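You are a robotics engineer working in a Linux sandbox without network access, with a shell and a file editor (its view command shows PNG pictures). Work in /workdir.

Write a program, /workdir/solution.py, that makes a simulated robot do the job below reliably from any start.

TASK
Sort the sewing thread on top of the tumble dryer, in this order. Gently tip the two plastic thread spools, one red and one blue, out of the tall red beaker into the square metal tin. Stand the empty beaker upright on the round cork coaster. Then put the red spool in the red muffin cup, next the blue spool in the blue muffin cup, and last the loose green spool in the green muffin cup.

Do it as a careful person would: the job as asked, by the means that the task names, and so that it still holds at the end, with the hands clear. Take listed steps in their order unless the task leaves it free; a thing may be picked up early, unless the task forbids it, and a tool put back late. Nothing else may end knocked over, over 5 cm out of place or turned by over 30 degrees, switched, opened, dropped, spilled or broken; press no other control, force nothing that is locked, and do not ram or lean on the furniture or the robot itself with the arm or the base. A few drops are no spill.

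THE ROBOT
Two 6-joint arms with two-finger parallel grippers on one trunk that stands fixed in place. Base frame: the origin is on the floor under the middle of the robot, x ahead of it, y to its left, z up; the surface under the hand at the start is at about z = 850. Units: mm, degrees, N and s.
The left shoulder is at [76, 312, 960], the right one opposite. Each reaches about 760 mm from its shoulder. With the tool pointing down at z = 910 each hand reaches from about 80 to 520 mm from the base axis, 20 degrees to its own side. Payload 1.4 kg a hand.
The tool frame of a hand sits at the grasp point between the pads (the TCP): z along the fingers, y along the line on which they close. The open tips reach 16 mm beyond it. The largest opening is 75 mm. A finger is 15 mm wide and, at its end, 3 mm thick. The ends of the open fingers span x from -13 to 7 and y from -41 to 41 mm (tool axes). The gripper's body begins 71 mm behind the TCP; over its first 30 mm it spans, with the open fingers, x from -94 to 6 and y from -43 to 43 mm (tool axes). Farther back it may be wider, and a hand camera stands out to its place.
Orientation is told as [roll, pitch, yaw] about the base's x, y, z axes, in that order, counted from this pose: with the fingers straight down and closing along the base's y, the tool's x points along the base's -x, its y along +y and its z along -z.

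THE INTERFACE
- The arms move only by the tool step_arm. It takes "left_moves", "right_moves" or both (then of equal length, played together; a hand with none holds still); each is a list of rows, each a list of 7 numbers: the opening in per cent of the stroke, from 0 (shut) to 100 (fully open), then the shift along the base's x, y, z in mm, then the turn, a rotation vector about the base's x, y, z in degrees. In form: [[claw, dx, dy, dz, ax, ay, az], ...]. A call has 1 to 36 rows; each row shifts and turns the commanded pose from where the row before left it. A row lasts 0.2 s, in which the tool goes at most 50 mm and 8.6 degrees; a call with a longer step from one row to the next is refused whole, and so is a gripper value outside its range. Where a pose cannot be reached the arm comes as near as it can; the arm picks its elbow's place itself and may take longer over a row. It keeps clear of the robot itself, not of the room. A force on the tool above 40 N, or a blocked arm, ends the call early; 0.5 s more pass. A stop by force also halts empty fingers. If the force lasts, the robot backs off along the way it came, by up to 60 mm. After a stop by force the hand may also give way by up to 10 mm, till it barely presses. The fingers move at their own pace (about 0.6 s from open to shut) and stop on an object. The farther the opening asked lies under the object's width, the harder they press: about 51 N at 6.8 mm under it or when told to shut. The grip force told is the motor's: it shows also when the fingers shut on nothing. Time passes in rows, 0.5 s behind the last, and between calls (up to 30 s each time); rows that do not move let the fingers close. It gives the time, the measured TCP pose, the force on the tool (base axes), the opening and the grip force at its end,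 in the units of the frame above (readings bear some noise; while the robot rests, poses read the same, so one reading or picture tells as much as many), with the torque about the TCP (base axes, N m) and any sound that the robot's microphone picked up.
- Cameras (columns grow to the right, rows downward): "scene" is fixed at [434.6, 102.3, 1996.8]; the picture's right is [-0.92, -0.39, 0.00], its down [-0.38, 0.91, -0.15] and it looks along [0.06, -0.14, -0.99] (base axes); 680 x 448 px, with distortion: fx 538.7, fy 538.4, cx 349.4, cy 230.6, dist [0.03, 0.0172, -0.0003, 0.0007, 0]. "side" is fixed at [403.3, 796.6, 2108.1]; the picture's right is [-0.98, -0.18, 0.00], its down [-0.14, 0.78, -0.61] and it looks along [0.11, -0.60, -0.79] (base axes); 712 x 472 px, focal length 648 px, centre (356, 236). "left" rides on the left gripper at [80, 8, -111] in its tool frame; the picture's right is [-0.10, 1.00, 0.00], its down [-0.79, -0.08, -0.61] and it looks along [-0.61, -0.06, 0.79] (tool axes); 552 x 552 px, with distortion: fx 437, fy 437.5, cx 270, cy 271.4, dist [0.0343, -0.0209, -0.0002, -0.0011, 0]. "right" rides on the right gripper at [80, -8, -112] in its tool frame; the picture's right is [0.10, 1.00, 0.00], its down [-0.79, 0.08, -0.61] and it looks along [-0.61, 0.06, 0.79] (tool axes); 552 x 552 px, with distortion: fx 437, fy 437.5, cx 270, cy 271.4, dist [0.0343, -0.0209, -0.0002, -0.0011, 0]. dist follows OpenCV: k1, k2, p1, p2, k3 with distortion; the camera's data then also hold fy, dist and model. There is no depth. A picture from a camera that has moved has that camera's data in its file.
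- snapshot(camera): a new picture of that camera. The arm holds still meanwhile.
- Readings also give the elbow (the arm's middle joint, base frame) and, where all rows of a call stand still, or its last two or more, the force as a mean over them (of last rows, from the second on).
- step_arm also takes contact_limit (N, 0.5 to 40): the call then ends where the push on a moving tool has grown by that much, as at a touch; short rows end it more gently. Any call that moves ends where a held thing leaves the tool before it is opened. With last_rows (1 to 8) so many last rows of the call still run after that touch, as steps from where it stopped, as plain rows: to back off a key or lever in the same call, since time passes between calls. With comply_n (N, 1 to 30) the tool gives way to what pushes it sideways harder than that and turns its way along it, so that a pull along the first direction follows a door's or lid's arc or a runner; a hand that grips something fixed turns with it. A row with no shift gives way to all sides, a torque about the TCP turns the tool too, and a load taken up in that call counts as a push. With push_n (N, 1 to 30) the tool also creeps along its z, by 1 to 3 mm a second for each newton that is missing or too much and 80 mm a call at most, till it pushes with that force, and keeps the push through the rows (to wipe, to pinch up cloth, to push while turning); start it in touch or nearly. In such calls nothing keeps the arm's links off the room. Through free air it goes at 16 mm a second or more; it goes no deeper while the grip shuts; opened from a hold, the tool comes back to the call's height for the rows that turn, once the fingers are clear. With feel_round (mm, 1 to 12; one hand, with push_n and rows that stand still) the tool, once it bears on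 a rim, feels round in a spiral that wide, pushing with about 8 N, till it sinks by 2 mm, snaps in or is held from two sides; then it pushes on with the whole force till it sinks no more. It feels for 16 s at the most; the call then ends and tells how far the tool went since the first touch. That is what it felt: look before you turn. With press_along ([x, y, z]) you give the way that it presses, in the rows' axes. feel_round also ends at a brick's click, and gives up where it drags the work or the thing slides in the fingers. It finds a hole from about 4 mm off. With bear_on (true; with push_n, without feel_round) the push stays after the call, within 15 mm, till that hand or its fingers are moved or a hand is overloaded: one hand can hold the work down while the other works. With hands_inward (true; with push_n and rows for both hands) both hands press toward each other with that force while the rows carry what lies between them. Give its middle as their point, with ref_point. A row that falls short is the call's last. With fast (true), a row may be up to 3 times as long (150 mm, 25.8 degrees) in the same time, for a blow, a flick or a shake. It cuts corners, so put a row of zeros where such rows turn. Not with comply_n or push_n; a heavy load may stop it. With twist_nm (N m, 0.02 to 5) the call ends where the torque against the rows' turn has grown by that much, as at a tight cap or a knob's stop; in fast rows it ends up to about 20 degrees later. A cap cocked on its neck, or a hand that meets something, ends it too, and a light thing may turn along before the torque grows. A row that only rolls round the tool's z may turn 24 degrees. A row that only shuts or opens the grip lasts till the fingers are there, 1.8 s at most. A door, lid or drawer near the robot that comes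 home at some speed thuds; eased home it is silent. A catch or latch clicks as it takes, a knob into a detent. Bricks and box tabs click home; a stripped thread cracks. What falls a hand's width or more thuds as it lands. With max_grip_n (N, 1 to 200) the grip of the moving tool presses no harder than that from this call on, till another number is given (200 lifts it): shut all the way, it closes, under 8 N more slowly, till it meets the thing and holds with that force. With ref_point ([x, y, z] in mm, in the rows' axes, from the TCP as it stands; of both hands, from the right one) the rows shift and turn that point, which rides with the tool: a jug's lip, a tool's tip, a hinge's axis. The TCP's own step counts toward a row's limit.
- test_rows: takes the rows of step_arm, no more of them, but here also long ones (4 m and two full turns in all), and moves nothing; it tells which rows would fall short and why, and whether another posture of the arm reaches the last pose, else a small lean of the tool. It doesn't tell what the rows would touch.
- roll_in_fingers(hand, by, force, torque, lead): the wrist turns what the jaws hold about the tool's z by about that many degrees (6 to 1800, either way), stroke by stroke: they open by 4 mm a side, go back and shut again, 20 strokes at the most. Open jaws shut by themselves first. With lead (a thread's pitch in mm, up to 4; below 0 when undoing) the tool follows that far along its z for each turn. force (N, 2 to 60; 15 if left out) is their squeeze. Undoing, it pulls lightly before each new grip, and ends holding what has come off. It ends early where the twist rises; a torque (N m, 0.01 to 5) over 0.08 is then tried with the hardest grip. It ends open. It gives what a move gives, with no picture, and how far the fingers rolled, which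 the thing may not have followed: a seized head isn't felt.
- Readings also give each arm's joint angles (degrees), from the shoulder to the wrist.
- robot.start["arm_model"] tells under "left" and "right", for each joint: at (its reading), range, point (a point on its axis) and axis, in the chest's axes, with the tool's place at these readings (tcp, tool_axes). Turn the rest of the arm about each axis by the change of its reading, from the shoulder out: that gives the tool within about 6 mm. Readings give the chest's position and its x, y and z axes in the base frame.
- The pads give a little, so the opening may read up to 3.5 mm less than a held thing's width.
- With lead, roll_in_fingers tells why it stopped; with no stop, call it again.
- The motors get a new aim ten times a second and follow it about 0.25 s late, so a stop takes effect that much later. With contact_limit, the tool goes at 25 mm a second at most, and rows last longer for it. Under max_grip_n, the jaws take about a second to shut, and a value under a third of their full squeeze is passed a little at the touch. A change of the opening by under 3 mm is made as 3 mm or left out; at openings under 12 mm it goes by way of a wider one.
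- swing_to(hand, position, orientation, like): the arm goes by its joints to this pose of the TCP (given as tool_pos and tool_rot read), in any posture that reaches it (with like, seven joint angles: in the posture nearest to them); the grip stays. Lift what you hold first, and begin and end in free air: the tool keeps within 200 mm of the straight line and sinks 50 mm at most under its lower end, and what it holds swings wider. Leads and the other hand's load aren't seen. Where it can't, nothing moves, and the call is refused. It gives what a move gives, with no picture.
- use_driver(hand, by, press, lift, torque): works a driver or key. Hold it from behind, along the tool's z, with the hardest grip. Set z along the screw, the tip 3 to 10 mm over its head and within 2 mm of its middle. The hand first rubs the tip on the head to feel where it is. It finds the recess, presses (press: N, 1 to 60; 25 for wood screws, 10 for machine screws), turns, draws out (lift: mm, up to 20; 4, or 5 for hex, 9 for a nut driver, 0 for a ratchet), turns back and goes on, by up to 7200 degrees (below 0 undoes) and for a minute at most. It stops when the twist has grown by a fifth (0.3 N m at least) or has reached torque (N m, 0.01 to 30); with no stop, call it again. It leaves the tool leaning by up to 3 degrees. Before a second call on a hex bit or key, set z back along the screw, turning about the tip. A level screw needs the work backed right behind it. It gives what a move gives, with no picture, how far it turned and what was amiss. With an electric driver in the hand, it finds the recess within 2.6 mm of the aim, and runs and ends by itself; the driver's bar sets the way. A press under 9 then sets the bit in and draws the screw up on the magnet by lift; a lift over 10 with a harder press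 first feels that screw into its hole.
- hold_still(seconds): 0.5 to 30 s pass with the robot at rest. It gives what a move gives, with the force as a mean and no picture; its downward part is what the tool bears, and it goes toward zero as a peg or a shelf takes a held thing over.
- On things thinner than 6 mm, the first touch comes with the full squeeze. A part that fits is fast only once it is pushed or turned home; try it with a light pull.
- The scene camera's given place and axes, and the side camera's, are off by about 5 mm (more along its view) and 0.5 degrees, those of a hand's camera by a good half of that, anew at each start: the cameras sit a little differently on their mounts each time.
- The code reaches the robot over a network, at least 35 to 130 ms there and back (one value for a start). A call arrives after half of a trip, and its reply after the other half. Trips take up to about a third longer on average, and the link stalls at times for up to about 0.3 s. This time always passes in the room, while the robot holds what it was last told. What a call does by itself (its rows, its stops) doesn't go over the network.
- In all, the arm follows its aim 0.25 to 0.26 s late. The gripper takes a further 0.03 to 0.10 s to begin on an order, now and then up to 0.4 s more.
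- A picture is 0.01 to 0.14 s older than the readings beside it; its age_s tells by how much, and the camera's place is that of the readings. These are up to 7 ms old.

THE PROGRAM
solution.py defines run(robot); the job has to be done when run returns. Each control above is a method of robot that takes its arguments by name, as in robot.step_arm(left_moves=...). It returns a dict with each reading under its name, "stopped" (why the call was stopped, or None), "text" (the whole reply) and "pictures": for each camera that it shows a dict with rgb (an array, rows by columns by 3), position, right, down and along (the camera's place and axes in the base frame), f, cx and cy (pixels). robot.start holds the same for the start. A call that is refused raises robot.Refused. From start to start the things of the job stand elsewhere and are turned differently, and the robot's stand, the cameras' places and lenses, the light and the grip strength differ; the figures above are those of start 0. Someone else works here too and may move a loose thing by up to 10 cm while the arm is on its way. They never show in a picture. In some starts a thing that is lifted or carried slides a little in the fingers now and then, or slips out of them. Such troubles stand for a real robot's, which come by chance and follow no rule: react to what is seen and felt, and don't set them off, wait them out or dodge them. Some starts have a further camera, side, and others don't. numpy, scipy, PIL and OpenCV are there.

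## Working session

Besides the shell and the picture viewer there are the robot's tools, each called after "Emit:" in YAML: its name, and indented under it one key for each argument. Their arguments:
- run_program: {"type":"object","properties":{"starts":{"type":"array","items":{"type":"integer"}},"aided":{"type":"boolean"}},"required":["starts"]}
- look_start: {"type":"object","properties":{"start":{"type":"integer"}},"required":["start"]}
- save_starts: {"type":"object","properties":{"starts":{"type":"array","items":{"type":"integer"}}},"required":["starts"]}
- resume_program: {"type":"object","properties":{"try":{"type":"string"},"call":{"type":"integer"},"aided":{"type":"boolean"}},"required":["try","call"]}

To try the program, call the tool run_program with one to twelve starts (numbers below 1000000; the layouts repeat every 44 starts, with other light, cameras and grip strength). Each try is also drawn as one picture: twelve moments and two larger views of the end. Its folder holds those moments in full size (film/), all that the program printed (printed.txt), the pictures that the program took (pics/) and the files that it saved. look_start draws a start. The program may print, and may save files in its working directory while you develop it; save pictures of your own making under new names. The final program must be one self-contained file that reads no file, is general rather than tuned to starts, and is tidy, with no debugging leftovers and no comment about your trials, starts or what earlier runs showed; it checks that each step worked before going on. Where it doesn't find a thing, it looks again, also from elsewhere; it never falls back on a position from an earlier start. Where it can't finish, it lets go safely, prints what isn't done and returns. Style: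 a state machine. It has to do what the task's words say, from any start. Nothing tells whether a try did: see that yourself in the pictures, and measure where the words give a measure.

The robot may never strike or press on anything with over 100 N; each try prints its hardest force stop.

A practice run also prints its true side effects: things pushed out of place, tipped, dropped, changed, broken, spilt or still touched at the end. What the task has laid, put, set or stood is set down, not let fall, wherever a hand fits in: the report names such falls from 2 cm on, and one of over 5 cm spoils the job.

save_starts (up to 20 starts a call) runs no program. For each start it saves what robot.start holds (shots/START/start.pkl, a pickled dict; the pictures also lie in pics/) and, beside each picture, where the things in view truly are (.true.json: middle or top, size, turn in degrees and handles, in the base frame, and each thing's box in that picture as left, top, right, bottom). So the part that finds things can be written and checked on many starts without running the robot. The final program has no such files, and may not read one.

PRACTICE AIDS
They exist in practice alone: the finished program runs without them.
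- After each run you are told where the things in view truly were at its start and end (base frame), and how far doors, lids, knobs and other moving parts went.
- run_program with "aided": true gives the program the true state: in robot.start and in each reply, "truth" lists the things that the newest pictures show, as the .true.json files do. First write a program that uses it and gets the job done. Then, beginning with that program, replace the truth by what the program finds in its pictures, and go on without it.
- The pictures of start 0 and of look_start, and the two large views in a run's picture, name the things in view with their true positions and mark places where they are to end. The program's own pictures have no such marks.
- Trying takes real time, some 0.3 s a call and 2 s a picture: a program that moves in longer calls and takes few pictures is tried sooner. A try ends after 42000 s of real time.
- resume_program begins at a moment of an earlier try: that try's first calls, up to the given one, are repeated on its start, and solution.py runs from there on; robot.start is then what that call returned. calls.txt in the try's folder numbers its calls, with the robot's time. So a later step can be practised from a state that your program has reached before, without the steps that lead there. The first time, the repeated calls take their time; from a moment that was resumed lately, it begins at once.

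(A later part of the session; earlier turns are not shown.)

```bash
cd /workdir; ls; ls runs; wc -l src/*.py; cat runs/007_start4/dev.txt | cut -c1-220 | tail -150
```

```text
__pycache__
dev
pics
runs
shots
solution.py
src
start0
004_start3
005_start1
005_start20
005_start6
006_start1
007_start14
007_start2
007_start21
007_start26
007_start4
  164 src/p1_geometry.py
  144 src/p2_models.py
  181 src/p3_vision.py
  338 src/p4_scene.py
  126 src/p5_arm.py
  397 src/p6_planner.py
  450 src/p7_job.py
 1800 total
      true spool [ 278 -306 1040] yaw 120.0 tilt 88
      true cup [ 277 -307 1033] yaw 46.0 tilt 8
  #160 scene: bea rc gc tin MISSING-bc MISSING-gs  
  #161 side: bea rc gc coa tin MISSING-bc MISSING-gs  
  #162 left: bea rc coa tin MISSING-bc MISSING-gs  
  #163 right: bea coa tin MISSING-rc MISSING-bc MISSING-gs  
      true spool [ 439 -280 1005] yaw 117.0 tilt 85
      true cup [ 437 -281  999] yaw 43.0 tilt 11
  #165 right: rc tin gs+42[ 444 -268   58] MISSING-bc  
      true spool [ 286 -302 1045] yaw 121.0 tilt 92
      true cup [ 286 -303 1039] yaw 46.0 tilt 5
  #168 left: rc gc tin MISSING-bc jump [-2.4  2.  -2.7] 
      true spool [ 446 -343 1031] yaw 178.0 tilt 78
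      true cup [ 447 -345 1025] yaw 104.0 tilt 19
  #171 right: coa tin MISSING-rc MISSING-bc  
  #174 left: rc tin gs MISSING-bc  
      true spool [ 559 -305 1003] yaw 130.0 tilt 91
      true cup [ 560 -307  997] yaw 54.0 tilt 15
  #177 right: gc tin MISSING-bc  
      true spool [ 289 -301 1048] yaw 121.0 tilt 92
      true cup [ 289 -302 1041] yaw 47.0 tilt 5
  #180 left: bea gc coa tin MISSING-bc  
      true spool [ 392  -96 1011] yaw 145.0 tilt 87
      true cup [ 392  -97 1005] yaw 71.0 tilt 9
  #183 right: coa tin MISSING-bc  
  #186 left: gc tin MISSING-bc  
      true spool [566 -98 981] yaw 151.0 tilt 97
      true cup [568 -99 975] yaw 75.0 tilt 19
  #189 right: tin MISSING-bc  
  #192 left: bea coa MISSING-bc  
      true spool [353 141 984] yaw 147.0 tilt 97
      true cup [355 140 977] yaw 71.0 tilt 20
  #195 right: coa bea MISSING-bc jump [ 2.  -0.4 -3.1] 
  #198 left: MISSING-bc  
PRINT Setback: the blue cup is nowhere to be seen
== recover #199 t=318.5
  #202 scene: bea rc gc coa tin gs MISSING-bc  
  #203 side: bea rc gc coa tin gs MISSING-bc  
  #204 left: bea rc coa tin MISSING-bc  
  #205 right: bea gc coa tin gs MISSING-rc MISSING-bc jump [-0.5  0.6  3.6] 
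  #206 scene: bea rc gc coa tin gs MISSING-bc  
  #207 scene: bea rc gc coa tin gs MISSING-bc  
  #208 side: bea rc gc coa tin gs MISSING-bc  
  #209 left: bea rc coa tin MISSING-bc  
  #210 right: bea gc coa tin gs MISSING-rc MISSING-bc  
      true spool [ 445 -270 1009] yaw 118.0 tilt 87
      true cup [ 444 -270 1003] yaw 45.0 tilt 9
  #212 right: rc gc tin gs MISSING-bc  
  #215 left: rc gc tin MISSING-bc jump [0.9 1.2 2.2] 
  #218 right: coa tin MISSING-rc MISSING-bc MISSING-gs  
  #221 left: rc tin MISSING-bc MISSING-gs jump [-0.6  2.1 -4.4] 
  #224 right: gc tin MISSING-bc MISSING-gs  
  #227 left: bea gc coa tin MISSING-bc MISSING-gs jump [3.  0.6 0.5] 
      true cup [ 389  -98 1002] yaw 71.0 tilt 9
  #230 right: coa tin MISSING-bc MISSING-gs  
  #233 left: gc tin MISSING-bc MISSING-gs  
  #236 right: tin MISSING-bc MISSING-gs  
  #239 left: bea coa MISSING-bc MISSING-gs  
  #242 right: bea coa MISSING-bc MISSING-gs jump [ 1.3  0.1 -2.9] 
  #245 left: MISSING-bc MISSING-gs  
PRINT Setback: the blue cup is nowhere to be seen
== recover #246 t=394.8
  #249 scene: bea rc gc coa tin gs MISSING-bc  
  #250 side: bea rc gc coa tin gs MISSING-bc  
  #251 left: bea rc coa tin MISSING-bc  
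  #252 right: bea gc coa tin gs MISSING-rc MISSING-bc jump [-0.3  0.2  3.6] 
  #253 scene: bea rc gc coa tin gs MISSING-bc  
  #254 scene: bea rc gc coa tin gs MISSING-bc  
  #255 side: bea rc gc coa tin gs MISSING-bc  
  #256 left: bea rc coa tin MISSING-bc  
  #257 right: bea gc coa tin gs MISSING-rc MISSING-bc  
  #259 right: rc gc tin gs MISSING-bc  
  #262 left: rc gc tin gs MISSING-bc jump [0.9 1.2 1.7] 
      true spool [ 444 -339 1029] yaw 178.0 tilt 77
      true cup [ 445 -341 1023] yaw 104.0 tilt 20
  #265 right: coa tin MISSING-rc MISSING-bc  
  #268 left: rc tin gs MISSING-bc jump [-0.5  1.8 -3.6] 
      true spool [ 561 -299 1003] yaw 131.0 tilt 90
      true cup [ 562 -301  996] yaw 55.0 tilt 16
  #271 right: gc tin MISSING-bc  
  #274 left: bea gc coa tin MISSING-bc jump [2.5 0.5 0.4] 
  #277 right: coa tin MISSING-bc  
  #280 left: gc tin MISSING-bc  
      true spool [564 -94 979] yaw 150.0 tilt 96
      true cup [566 -95 973] yaw 75.0 tilt 19
  #283 right: tin MISSING-bc  
  #286 left: bea coa MISSING-bc  
      true spool [350 138 983] yaw 146.0 tilt 96
      true cup [352 137 976] yaw 71.0 tilt 20
PRINT Setback: the right arm stopped: right hand out of reach, approached as far as the arm can
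== recover #288 t=461.4
      true spool [ 277 -288 1038] yaw 123.0 tilt 92
      true cup [ 276 -289 1032] yaw 48.0 tilt 6
  #292 scene: bea rc gc tin gs MISSING-bc  
  #293 side: bea rc gc coa tin gs MISSING-bc  
  #294 left: bea coa tin MISSING-bc  
  #295 right: bea gc coa tin gs MISSING-rc MISSING-bc  
      true spool [ 272 -289 1032] yaw 123.0 tilt 91
      true cup [ 272 -290 1025] yaw 49.0 tilt 6
  #297 scene: bea rc gc coa tin gs MISSING-bc  
      true spool [ 273 -293 1032] yaw 123.0 tilt 90
      true cup [ 272 -294 1025] yaw 49.0 tilt 7
  #299 scene: bea rc gc coa tin gs MISSING-bc  
  #300 side: bea rc gc coa tin gs MISSING-bc  
  #301 left: bea coa tin MISSING-bc  
  #302 right: bea gc coa tin gs MISSING-rc MISSING-bc  
      true spool [ 441 -270  997] yaw 117.0 tilt 87
      true cup [ 440 -270  990] yaw 44.0 tilt 9
  #304 right: rc gc tin gs MISSING-bc  
      true spool [ 276 -300 1040] yaw 122.0 tilt 91
      true cup [ 275 -301 1033] yaw 47.0 tilt 6
  #307 left: rc gc tin MISSING-bc jump [ 0.6 -0.5  4. ] 
      true spool [ 437 -350 1016] yaw 179.0 tilt 77
      true cup [ 437 -352 1010] yaw 105.0 tilt 20
  #310 right: tin MISSING-bc MISSING-gs  
      true spool [ 287 -295 1042] yaw 121.0 tilt 92
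      true cup [ 287 -295 1036] yaw 47.0 tilt 5
  #313 left: rc tin MISSING-bc MISSING-gs jump [ 0.4  2.7 -5.2] 
      true spool [ 552 -316  987] yaw 130.0 tilt 88
      true cup [ 552 -318  980] yaw 53.0 tilt 17
  #316 right: gc tin MISSING-bc MISSING-gs  
      true spool [ 283 -296 1041] yaw 121.0 tilt 91
      true cup [ 282 -297 1034] yaw 47.0 tilt 6
  #319 left: bea gc coa tin MISSING-bc MISSING-gs jump [ 2.6  0.5 -0.2] 
      true spool [391 -95 998] yaw 146.0 tilt 85
      true cup [390 -96 992] yaw 72.0 tilt 11
  #322 right: tin MISSING-bc MISSING-gs  
      true cup [ 282 -300 1036] yaw 46.0 tilt 6
  #325 left: gc tin MISSING-bc MISSING-gs  
      true spool [ 563 -103  967] yaw 151.0 tilt 95
      true cup [ 565 -104  961] yaw 76.0 tilt 19
  #328 right: bea tin MISSING-bc MISSING-gs  
      true spool [ 282 -300 1041] yaw 121.0 tilt 91
  #331 left: bea coa MISSING-bc MISSING-gs  
      true spool [358 128 968] yaw 148.0 tilt 93
      true cup [359 127 962] yaw 72.0 tilt 21
PRINT Setback: the right arm stopped: right hand out of reach, approached as far as the arm can
== recover #333 t=534.4
PRINT Setback: the right arm stopped: right hand out of reach, approached as far as the arm can
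== recover #337 t=543.1
PRINT Setback: the right arm stopped: right hand out of reach, approached as far as the arm can
== recover #341 t=547.0
PRINT Setback: the right arm stopped: right hand out of reach, approached as far as the arm can
== recover #345 t=550.9
PRINT Setback: the right arm stopped: right hand out of reach, approached as far as the arm can
== give_up #349 t=554.8
      true spool [ 290 -306 1046] yaw 120.0 tilt 90
      true cup [ 289 -307 1040] yaw 45.0 tilt 7
PRINT Not done: the green spool is not in its cup.
calls 350 robot time 558.6 real 2626 cpu 30
```

```bash
cd /workdir; cat src/p1*.py src/p2*.py
```

```text
from collections import Counter, namedtuple
from heapq import merge
from itertools import islice

import cv2
import numpy as np
from scipy.spatial.transform import Rotation

# ----------------------------------------------------------------------------------------------
# Geometry. Units are mm and degrees; a pose is a 4 x 4 matrix, and poses may come in stacks.
# ----------------------------------------------------------------------------------------------

UP = np.array([0.0, 0.0, 1.0])


def turn(axis, degrees):
    """Pose that turns about the x, y or z axis (0, 1 or 2)."""
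    angle = np.radians(np.asarray(degrees, float))
    i, j = (axis + 1) % 3, (axis + 2) % 3
    pose = np.tile(np.eye(4), angle.shape + (1, 1))
    pose[..., i, i] = pose[..., j, j] = np.cos(angle)
    pose[..., j, i] = np.sin(angle)
    pose[..., i, j] = -np.sin(angle)
    return pose


def shift(*offset):
    """Pose that shifts by x, y, z or by a vector."""
    offset = np.stack(np.broadcast_arrays(*offset), -1) if len(offset) == 3 else np.asarray(offset[0])
    pose = np.tile(np.eye(4), offset.shape[:-1] + (1, 1))
    pose[..., :3, 3] = offset
    return pose


def nudge(twist):
    """Pose from a shift and a rotation vector."""
    pose = shift(twist[..., :3])
    pose[..., :3, :3] = Rotation.from_rotvec(twist[..., 3:], degrees=True).as_matrix()
    return pose


def inverse(pose):
    return np.linalg.inv(pose)


def origin(pose):
    return pose[..., :3, 3]


def moved(pose, points):
    """Points (n x 3) carried by a pose or by each of a stack of poses."""
    return points @ np.swapaxes(pose[..., :3, :3], -1, -2) + pose[..., None, :3, 3]


def step_between(start, end):
    """Shift and rotation vector, in base axes, that lead from one pose to another."""
    rotation = Rotation.from_matrix(end[:3, :3] @ start[:3, :3].T)
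    return np.r_[origin(end) - origin(start), rotation.as_rotvec(degrees=True)]


def norm(vectors):
    return np.linalg.norm(vectors, axis=-1)


def unit(vectors):
    return vectors / (norm(vectors)[..., None] + 1e-9)


def ramp(values, low, high):
    return np.clip((values - low) / (high - low), 0.0, 1.0)


def tilt(pose):
    """Angle between a pose's z axis and the vertical."""
    return np.degrees(np.arccos(np.clip(pose[..., 2, 2], -1, 1)))


def aim(heading, pitch, roll=0.0):
    """Tool turned to a heading, pitched down from level and rolled; camera beneath at no roll."""
    return turn(2, heading) @ turn(1, 90.0 + np.asarray(pitch)) @ turn(2, roll)


def grid(*axes):
    """All combinations of the values, as one flat array for each axis."""
    return [a.ravel() for a in np.meshgrid(*axes, indexing="ij")]


def ring(radius, height, count=20):
    angle = np.arange(count) * 2 * np.pi / count
    return np.c_[radius * np.cos(angle), radius * np.sin(angle), np.full(count, float(height))]


def along(corners, spacing):
    """Points along a polyline, at most the spacing apart."""
    corners = np.asarray(corners, float)
    pieces = [np.linspace(a, b, int(norm(b - a) / spacing) + 1, endpoint=False)
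              for a, b in zip(corners, corners[1:])]
    return np.vstack(pieces + [corners[-1:]])


# ----------------------------------------------------------------------------------------------
# Arm kinematics
# ----------------------------------------------------------------------------------------------

SIDE = {"left": 1.0, "right": -1.0}
UPPER_ARM, FOREARM, FOREARM_BEND, WRIST_LINK = 264.0, 252.24, 13.76, 74.0
WRIST_TO_TCP = shift(44.0, 0.0, 166.3)
JOINT_LOW = np.array([-140.0, -80.0, 15.0, -86.0, 5.0, -116.5])
JOINT_HIGH = np.array([140.0, 112.0, 170.0, 86.5, 175.0, 116.5])


def arm_foot(hand):
    return np.array([60.0, 300.0 * SIDE[hand], 960.0])


def arm_frames(hand, joints):
    """Poses of the shoulder, elbow, forearm's end, wrist and TCP."""
    side, q = SIDE[hand], np.moveaxis(np.asarray(joints, float), -1, 0)
    shoulder = shift(arm_foot(hand)) @ turn(2, -side * q[0]) @ shift(20.0, 0.0, 0.0) @ turn(1, q[1])
    elbow = shoulder @ shift(0.0, 0.0, UPPER_ARM) @ turn(1, q[2] - FOREARM_BEND)
    forearm = elbow @ shift(0.0, 0.0, FOREARM) @ turn(1, q[3] + FOREARM_BEND)
    wrist = forearm @ shift(0.0, 0.0, WRIST_LINK) @ turn(0, side * (90.0 - q[4]))
    return shoulder, elbow, forearm, wrist, wrist @ turn(2, -side * q[5]) @ WRIST_TO_TCP


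def tool_pose(hand, joints):
    return arm_frames(hand, joints)[-1]


def solve_joints(hand, pose):
    """Joint angles for tool poses, and the reach to spare (negative where out of reach)."""
    side = SIDE[hand]
    wrist = origin(pose @ inverse(WRIST_TO_TCP)) - arm_foot(hand)
    heading = np.degrees(np.arctan2(wrist[..., 1], wrist[..., 0]))
    in_plane = turn(2, -heading) @ pose
    pitch = np.degrees(np.arctan2(in_plane[..., 0, 2], in_plane[..., 2, 2])) % 360
    yaw = -np.degrees(np.arcsin(np.clip(in_plane[..., 1, 2], -1, 1)))
    rolled = turn(0, -yaw) @ turn(1, -pitch) @ in_plane
    roll = np.degrees(np.arctan2(rolled[..., 1, 0], rolled[..., 0, 0]))
    out = norm(wrist[..., :2]) - 20.0 - WRIST_LINK * np.sin(np.radians(pitch))
    up = wrist[..., 2] - WRIST_LINK * np.cos(np.radians(pitch))
    span = np.hypot(out, up)
    bend = np.arccos(np.clip((span**2 - UPPER_ARM**2 - FOREARM**2) / (2 * UPPER_ARM * FOREARM), -1, 1))
    lean = np.arctan2(out, up) - np.arctan2(FOREARM * np.sin(bend), UPPER_ARM + FOREARM * np.cos(bend))
    second, third = np.degrees(lean), np.degrees(bend) + FOREARM_BEND
    joints = [-side * heading, second, third, pitch - second - third, 90.0 - side * yaw, -side * roll]
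    return np.stack(joints, -1), UPPER_ARM + FOREARM - span


def read_pose(reply, hand):
    pose = shift(np.asarray(reply[hand + "_tool_pos"], float))
    pose[:3, :3] = Rotation.from_euler("xyz", reply[hand + "_tool_rot"], degrees=True).as_matrix() * [-1, 1, -1]
    return pose


def read_joints(reply, hand):
    """The six joint angles, refined within their rounding by the finer reading of the tool."""
    rounded = np.delete(np.asarray(reply[hand + "_joint angles"], float), 2)
    return np.clip(solve_joints(hand, read_pose(reply, hand))[0], rounded - 0.06, rounded + 0.06)


def bearing(hand, spot):
    """Heading from an arm's foot to a spot."""
    return np.degrees(np.arctan2(spot[1] - arm_foot(hand)[1], spot[0] - arm_foot(hand)[0]))


# ----------------------------------------------------------------------------------------------
# Shapes of the things and of the hand
# ----------------------------------------------------------------------------------------------

TOP = 850.0
BEAKER_HEIGHT, BEAKER_FOOT, BEAKER_MOUTH = 130.0, 30.0, 39.8
CUP_HEIGHT, CUP_FOOT, CUP_MOUTH, CUP_FLOOR = 30.5, 22.2, 33.0, 3.0
SPOOL_HALF, SPOOL_FLANGE, SPOOL_WAIST = 20.0, 13.9, 11.9
COASTER_HEIGHT, COASTER_RADIUS = 5.0, 44.7
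TIN_HEIGHT, TIN_HALF, TIN_CORNER, TIN_WALL = 50.0, 100.0, 12.0, 4.0
STROKE = 75.0


def cone(low, high, low_radius, high_radius, rings=2, count=32):
    return np.vstack([ring(radius, height, count) for radius, height in
                      np.linspace([low_radius, low], [high_radius, high], rings)])


def tin_rim(height):
    corner = ring(TIN_CORNER, height, 16)[:5] + [TIN_HALF - TIN_CORNER, TIN_HALF - TIN_CORNER, 0.0]
    corners = moved(turn(2, [0, 90, 180, 270]), corner).reshape(-1, 3)
    return along(np.vstack([corners, corners[:1]]), 20.0)[:-1]


# Each shape is a union of convex parts. A spool's origin is its middle, the others' their foot.
PARTS = {
    "beaker": [cone(0.0, BEAKER_HEIGHT, BEAKER_FOOT, BEAKER_MOUTH, rings=6)],
    "cup": [cone(0.0, CUP_HEIGHT, CUP_FOOT, CUP_MOUTH)],
    "coaster": [cone(0.0, COASTER_HEIGHT, COASTER_RADIUS, COASTER_RADIUS)],
    "tin": [np.vstack([tin_rim(0.0), tin_rim(TIN_HEIGHT)])],
    "spool": [cone(-SPOOL_HALF, 2.8 - SPOOL_HALF, SPOOL_FLANGE, SPOOL_FLANGE),
              cone(SPOOL_HALF - 2.8, SPOOL_HALF, SPOOL_FLANGE, SPOOL_FLANGE),
              cone(2.0 - SPOOL_HALF, SPOOL_HALF - 2.0, SPOOL_WAIST, SPOOL_WAIST)],
}
# A few corners of each shape, for quick work on many poses.
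SKETCH = {
    "beaker": cone(0.0, BEAKER_HEIGHT, BEAKER_FOOT, BEAKER_MOUTH, count=16),
    "cup": cone(0.0, CUP_HEIGHT, CUP_FOOT, CUP_MOUTH, count=16),
    "coaster": cone(0.0, COASTER_HEIGHT, COASTER_RADIUS, COASTER_RADIUS, count=16),
    "tin": np.array(grid([-TIN_HALF, TIN_HALF], [-TIN_HALF, TIN_HALF], [0.0, TIN_HEIGHT])).T,
    "spool": cone(-SPOOL_HALF, SPOOL_HALF, SPOOL_FLANGE, SPOOL_FLANGE, count=12),
}
SKIN = {
    "beaker": cone(0.0, BEAKER_HEIGHT, BEAKER_FOOT, BEAKER_MOUTH, rings=12, count=16),
    "spool": cone(-SPOOL_HALF, SPOOL_HALF, SPOOL_FLANGE, SPOOL_FLANGE, rings=5, count=12),
    "tin": np.vstack([tin_rim(3.0), tin_rim(28.0), tin_rim(TIN_HEIGHT)]),
}


def outside(sideways, upwards):
    """Signed distance to a solid from the distances to its side and to its end."""
    return (np.hypot(np.maximum(sideways, 0), np.maximum(upwards, 0))
            + np.minimum(np.maximum(sideways, upwards), 0))


def beyond_tin_wall(points):
    """Level distance from the tin's wall, negative inside; the points are in the tin's frame."""
    straight = TIN_HALF - TIN_CORNER
    return outside(np.abs(points[..., 0]) - straight, np.abs(points[..., 1]) - straight) - TIN_CORNER


def distance_to(kind, points):
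    """Signed distance to a shape of points given in its frame."""
    radius, z = np.hypot(points[..., 0], points[..., 1]), points[..., 2]
    if kind == "tin":
        wall = np.abs(beyond_tin_wall(points) + TIN_WALL / 2) - TIN_WALL / 2
        return outside(wall, z - TIN_HEIGHT)
    if kind == "cup":
        wall = np.abs(radius + 0.7 - np.interp(z, [0, CUP_HEIGHT], [CUP_FOOT, CUP_MOUTH])) - 0.7
        return np.minimum(outside(wall, z - CUP_HEIGHT), outside(radius - CUP_FOOT, z - CUP_FLOOR))
    if kind == "beaker":
        wall = radius - np.interp(z, [0, BEAKER_HEIGHT], [BEAKER_FOOT, BEAKER_MOUTH])
        return outside(wall, np.abs(z - BEAKER_HEIGHT / 2) - BEAKER_HEIGHT / 2)
    if kind == "coaster":
        return outside(radius - COASTER_RADIUS, z - COASTER_HEIGHT)
    return outside(radius - SPOOL_FLANGE, np.abs(z) - SPOOL_HALF)


# A finger's edges in the tool frame, y counted outwards from its pad.
FINGER_EDGES = [
    [(7, 0, -70), (7, 0, 16), (-7, 0, 16), (-45, 3, -20), (-100, 3, -60)],
    [(7, 32, -70), (7, 21.5, -45), (7, 7.5, -11.5), (7, 3, 16), (-7, 3, 16), (-45, 7, -20), (-100, 18, -66)],
]
FINGER = np.vstack([along(edge, 4.5) for edge in FINGER_EDGES])
PALM = np.array(grid(np.linspace(-94, 6, 9), np.linspace(-43, 43, 7), [-71.0])).T
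# Balls (x, y, z, radius) that cover the gripper's body, the camera and the camera's stick.
BODY_BALLS = np.array([(-44, 0, -105, 31), (-44, 0, -140, 31), (-44, 0, -175, 42), (87, 0, -118, 18),
                       (87, 9, -118, 16), (87, -9, -118, 16), (55, 0, -118, 9), (35, 0, -118, 9),
                       (15, 0, -118, 9), (-5, 0, -118, 9)], float)


def fingers(gap):
    return [(FINGER + [0.0, gap / 2, 0.0]) * [1.0, side, 1.0] for side in (1.0, -1.0)]


def hand_solids(gap):
    return fingers(gap) + [PALM * [1.0, 1.5, 1.0] + [4.0, 0.0, 0.0]]


def hand_balls(gap):
    points = np.vstack(fingers(gap) + [PALM])
    return np.vstack([np.c_[points, np.zeros(len(points))], BODY_BALLS])


def held_balls(kind, hold, radius=0.0):
    """Balls on the skin of a held thing; a negative radius lets it touch others."""
    points = moved(hold, SKIN[kind])
    return np.c_[points, np.full(len(points), radius)]


def finger_outline():
    """Points on the edges of the open fingers that the hand's camera sees, and their directions."""
    corners = np.array([(7, 58.77, -45), (7, 44.75, -11.52), (7, 40.08, 15.08), (7, 37.29, 15.08),
                        (-5.19, 37.29, 15.08), (-45, 40.37, -20)])
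    points, directions = [], []
    for side in (1.0, -1.0):
        mirrored = corners * [1.0, side, 1.0]
        for start, end, count in zip(mirrored, mirrored[1:], (8, 6, 1, 4, 8)):
            points.append(np.linspace(start, end, count + 2)[1:-1])
            directions.append(np.tile(side * unit(end - start), (count, 1)))
    return np.vstack(points), np.vstack(directions)


class Thing:
    """A loose thing; once located, its place (x, y, yaw) is kept in the belief under its name."""

    def __init__(self, name, kind, colour):
        self.name, self.kind, self.colour = name, kind, colour
        self.rest = shift(0.0, 0.0, TOP)
        self.located, self.missing, self.sought = False, False, True
        self.hint = None

    def pose_at(self, place):
        return shift(place[..., 0], place[..., 1], 0.0) @ turn(2, place[..., 2]) @ self.rest

    @property
    def lying(self):
        return tilt(self.rest) > 45


def spool_rest(lying):
    return shift(SPOOL_FLANGE * UP) @ turn(1, 90.0) if lying else shift(SPOOL_HALF * UP)
```

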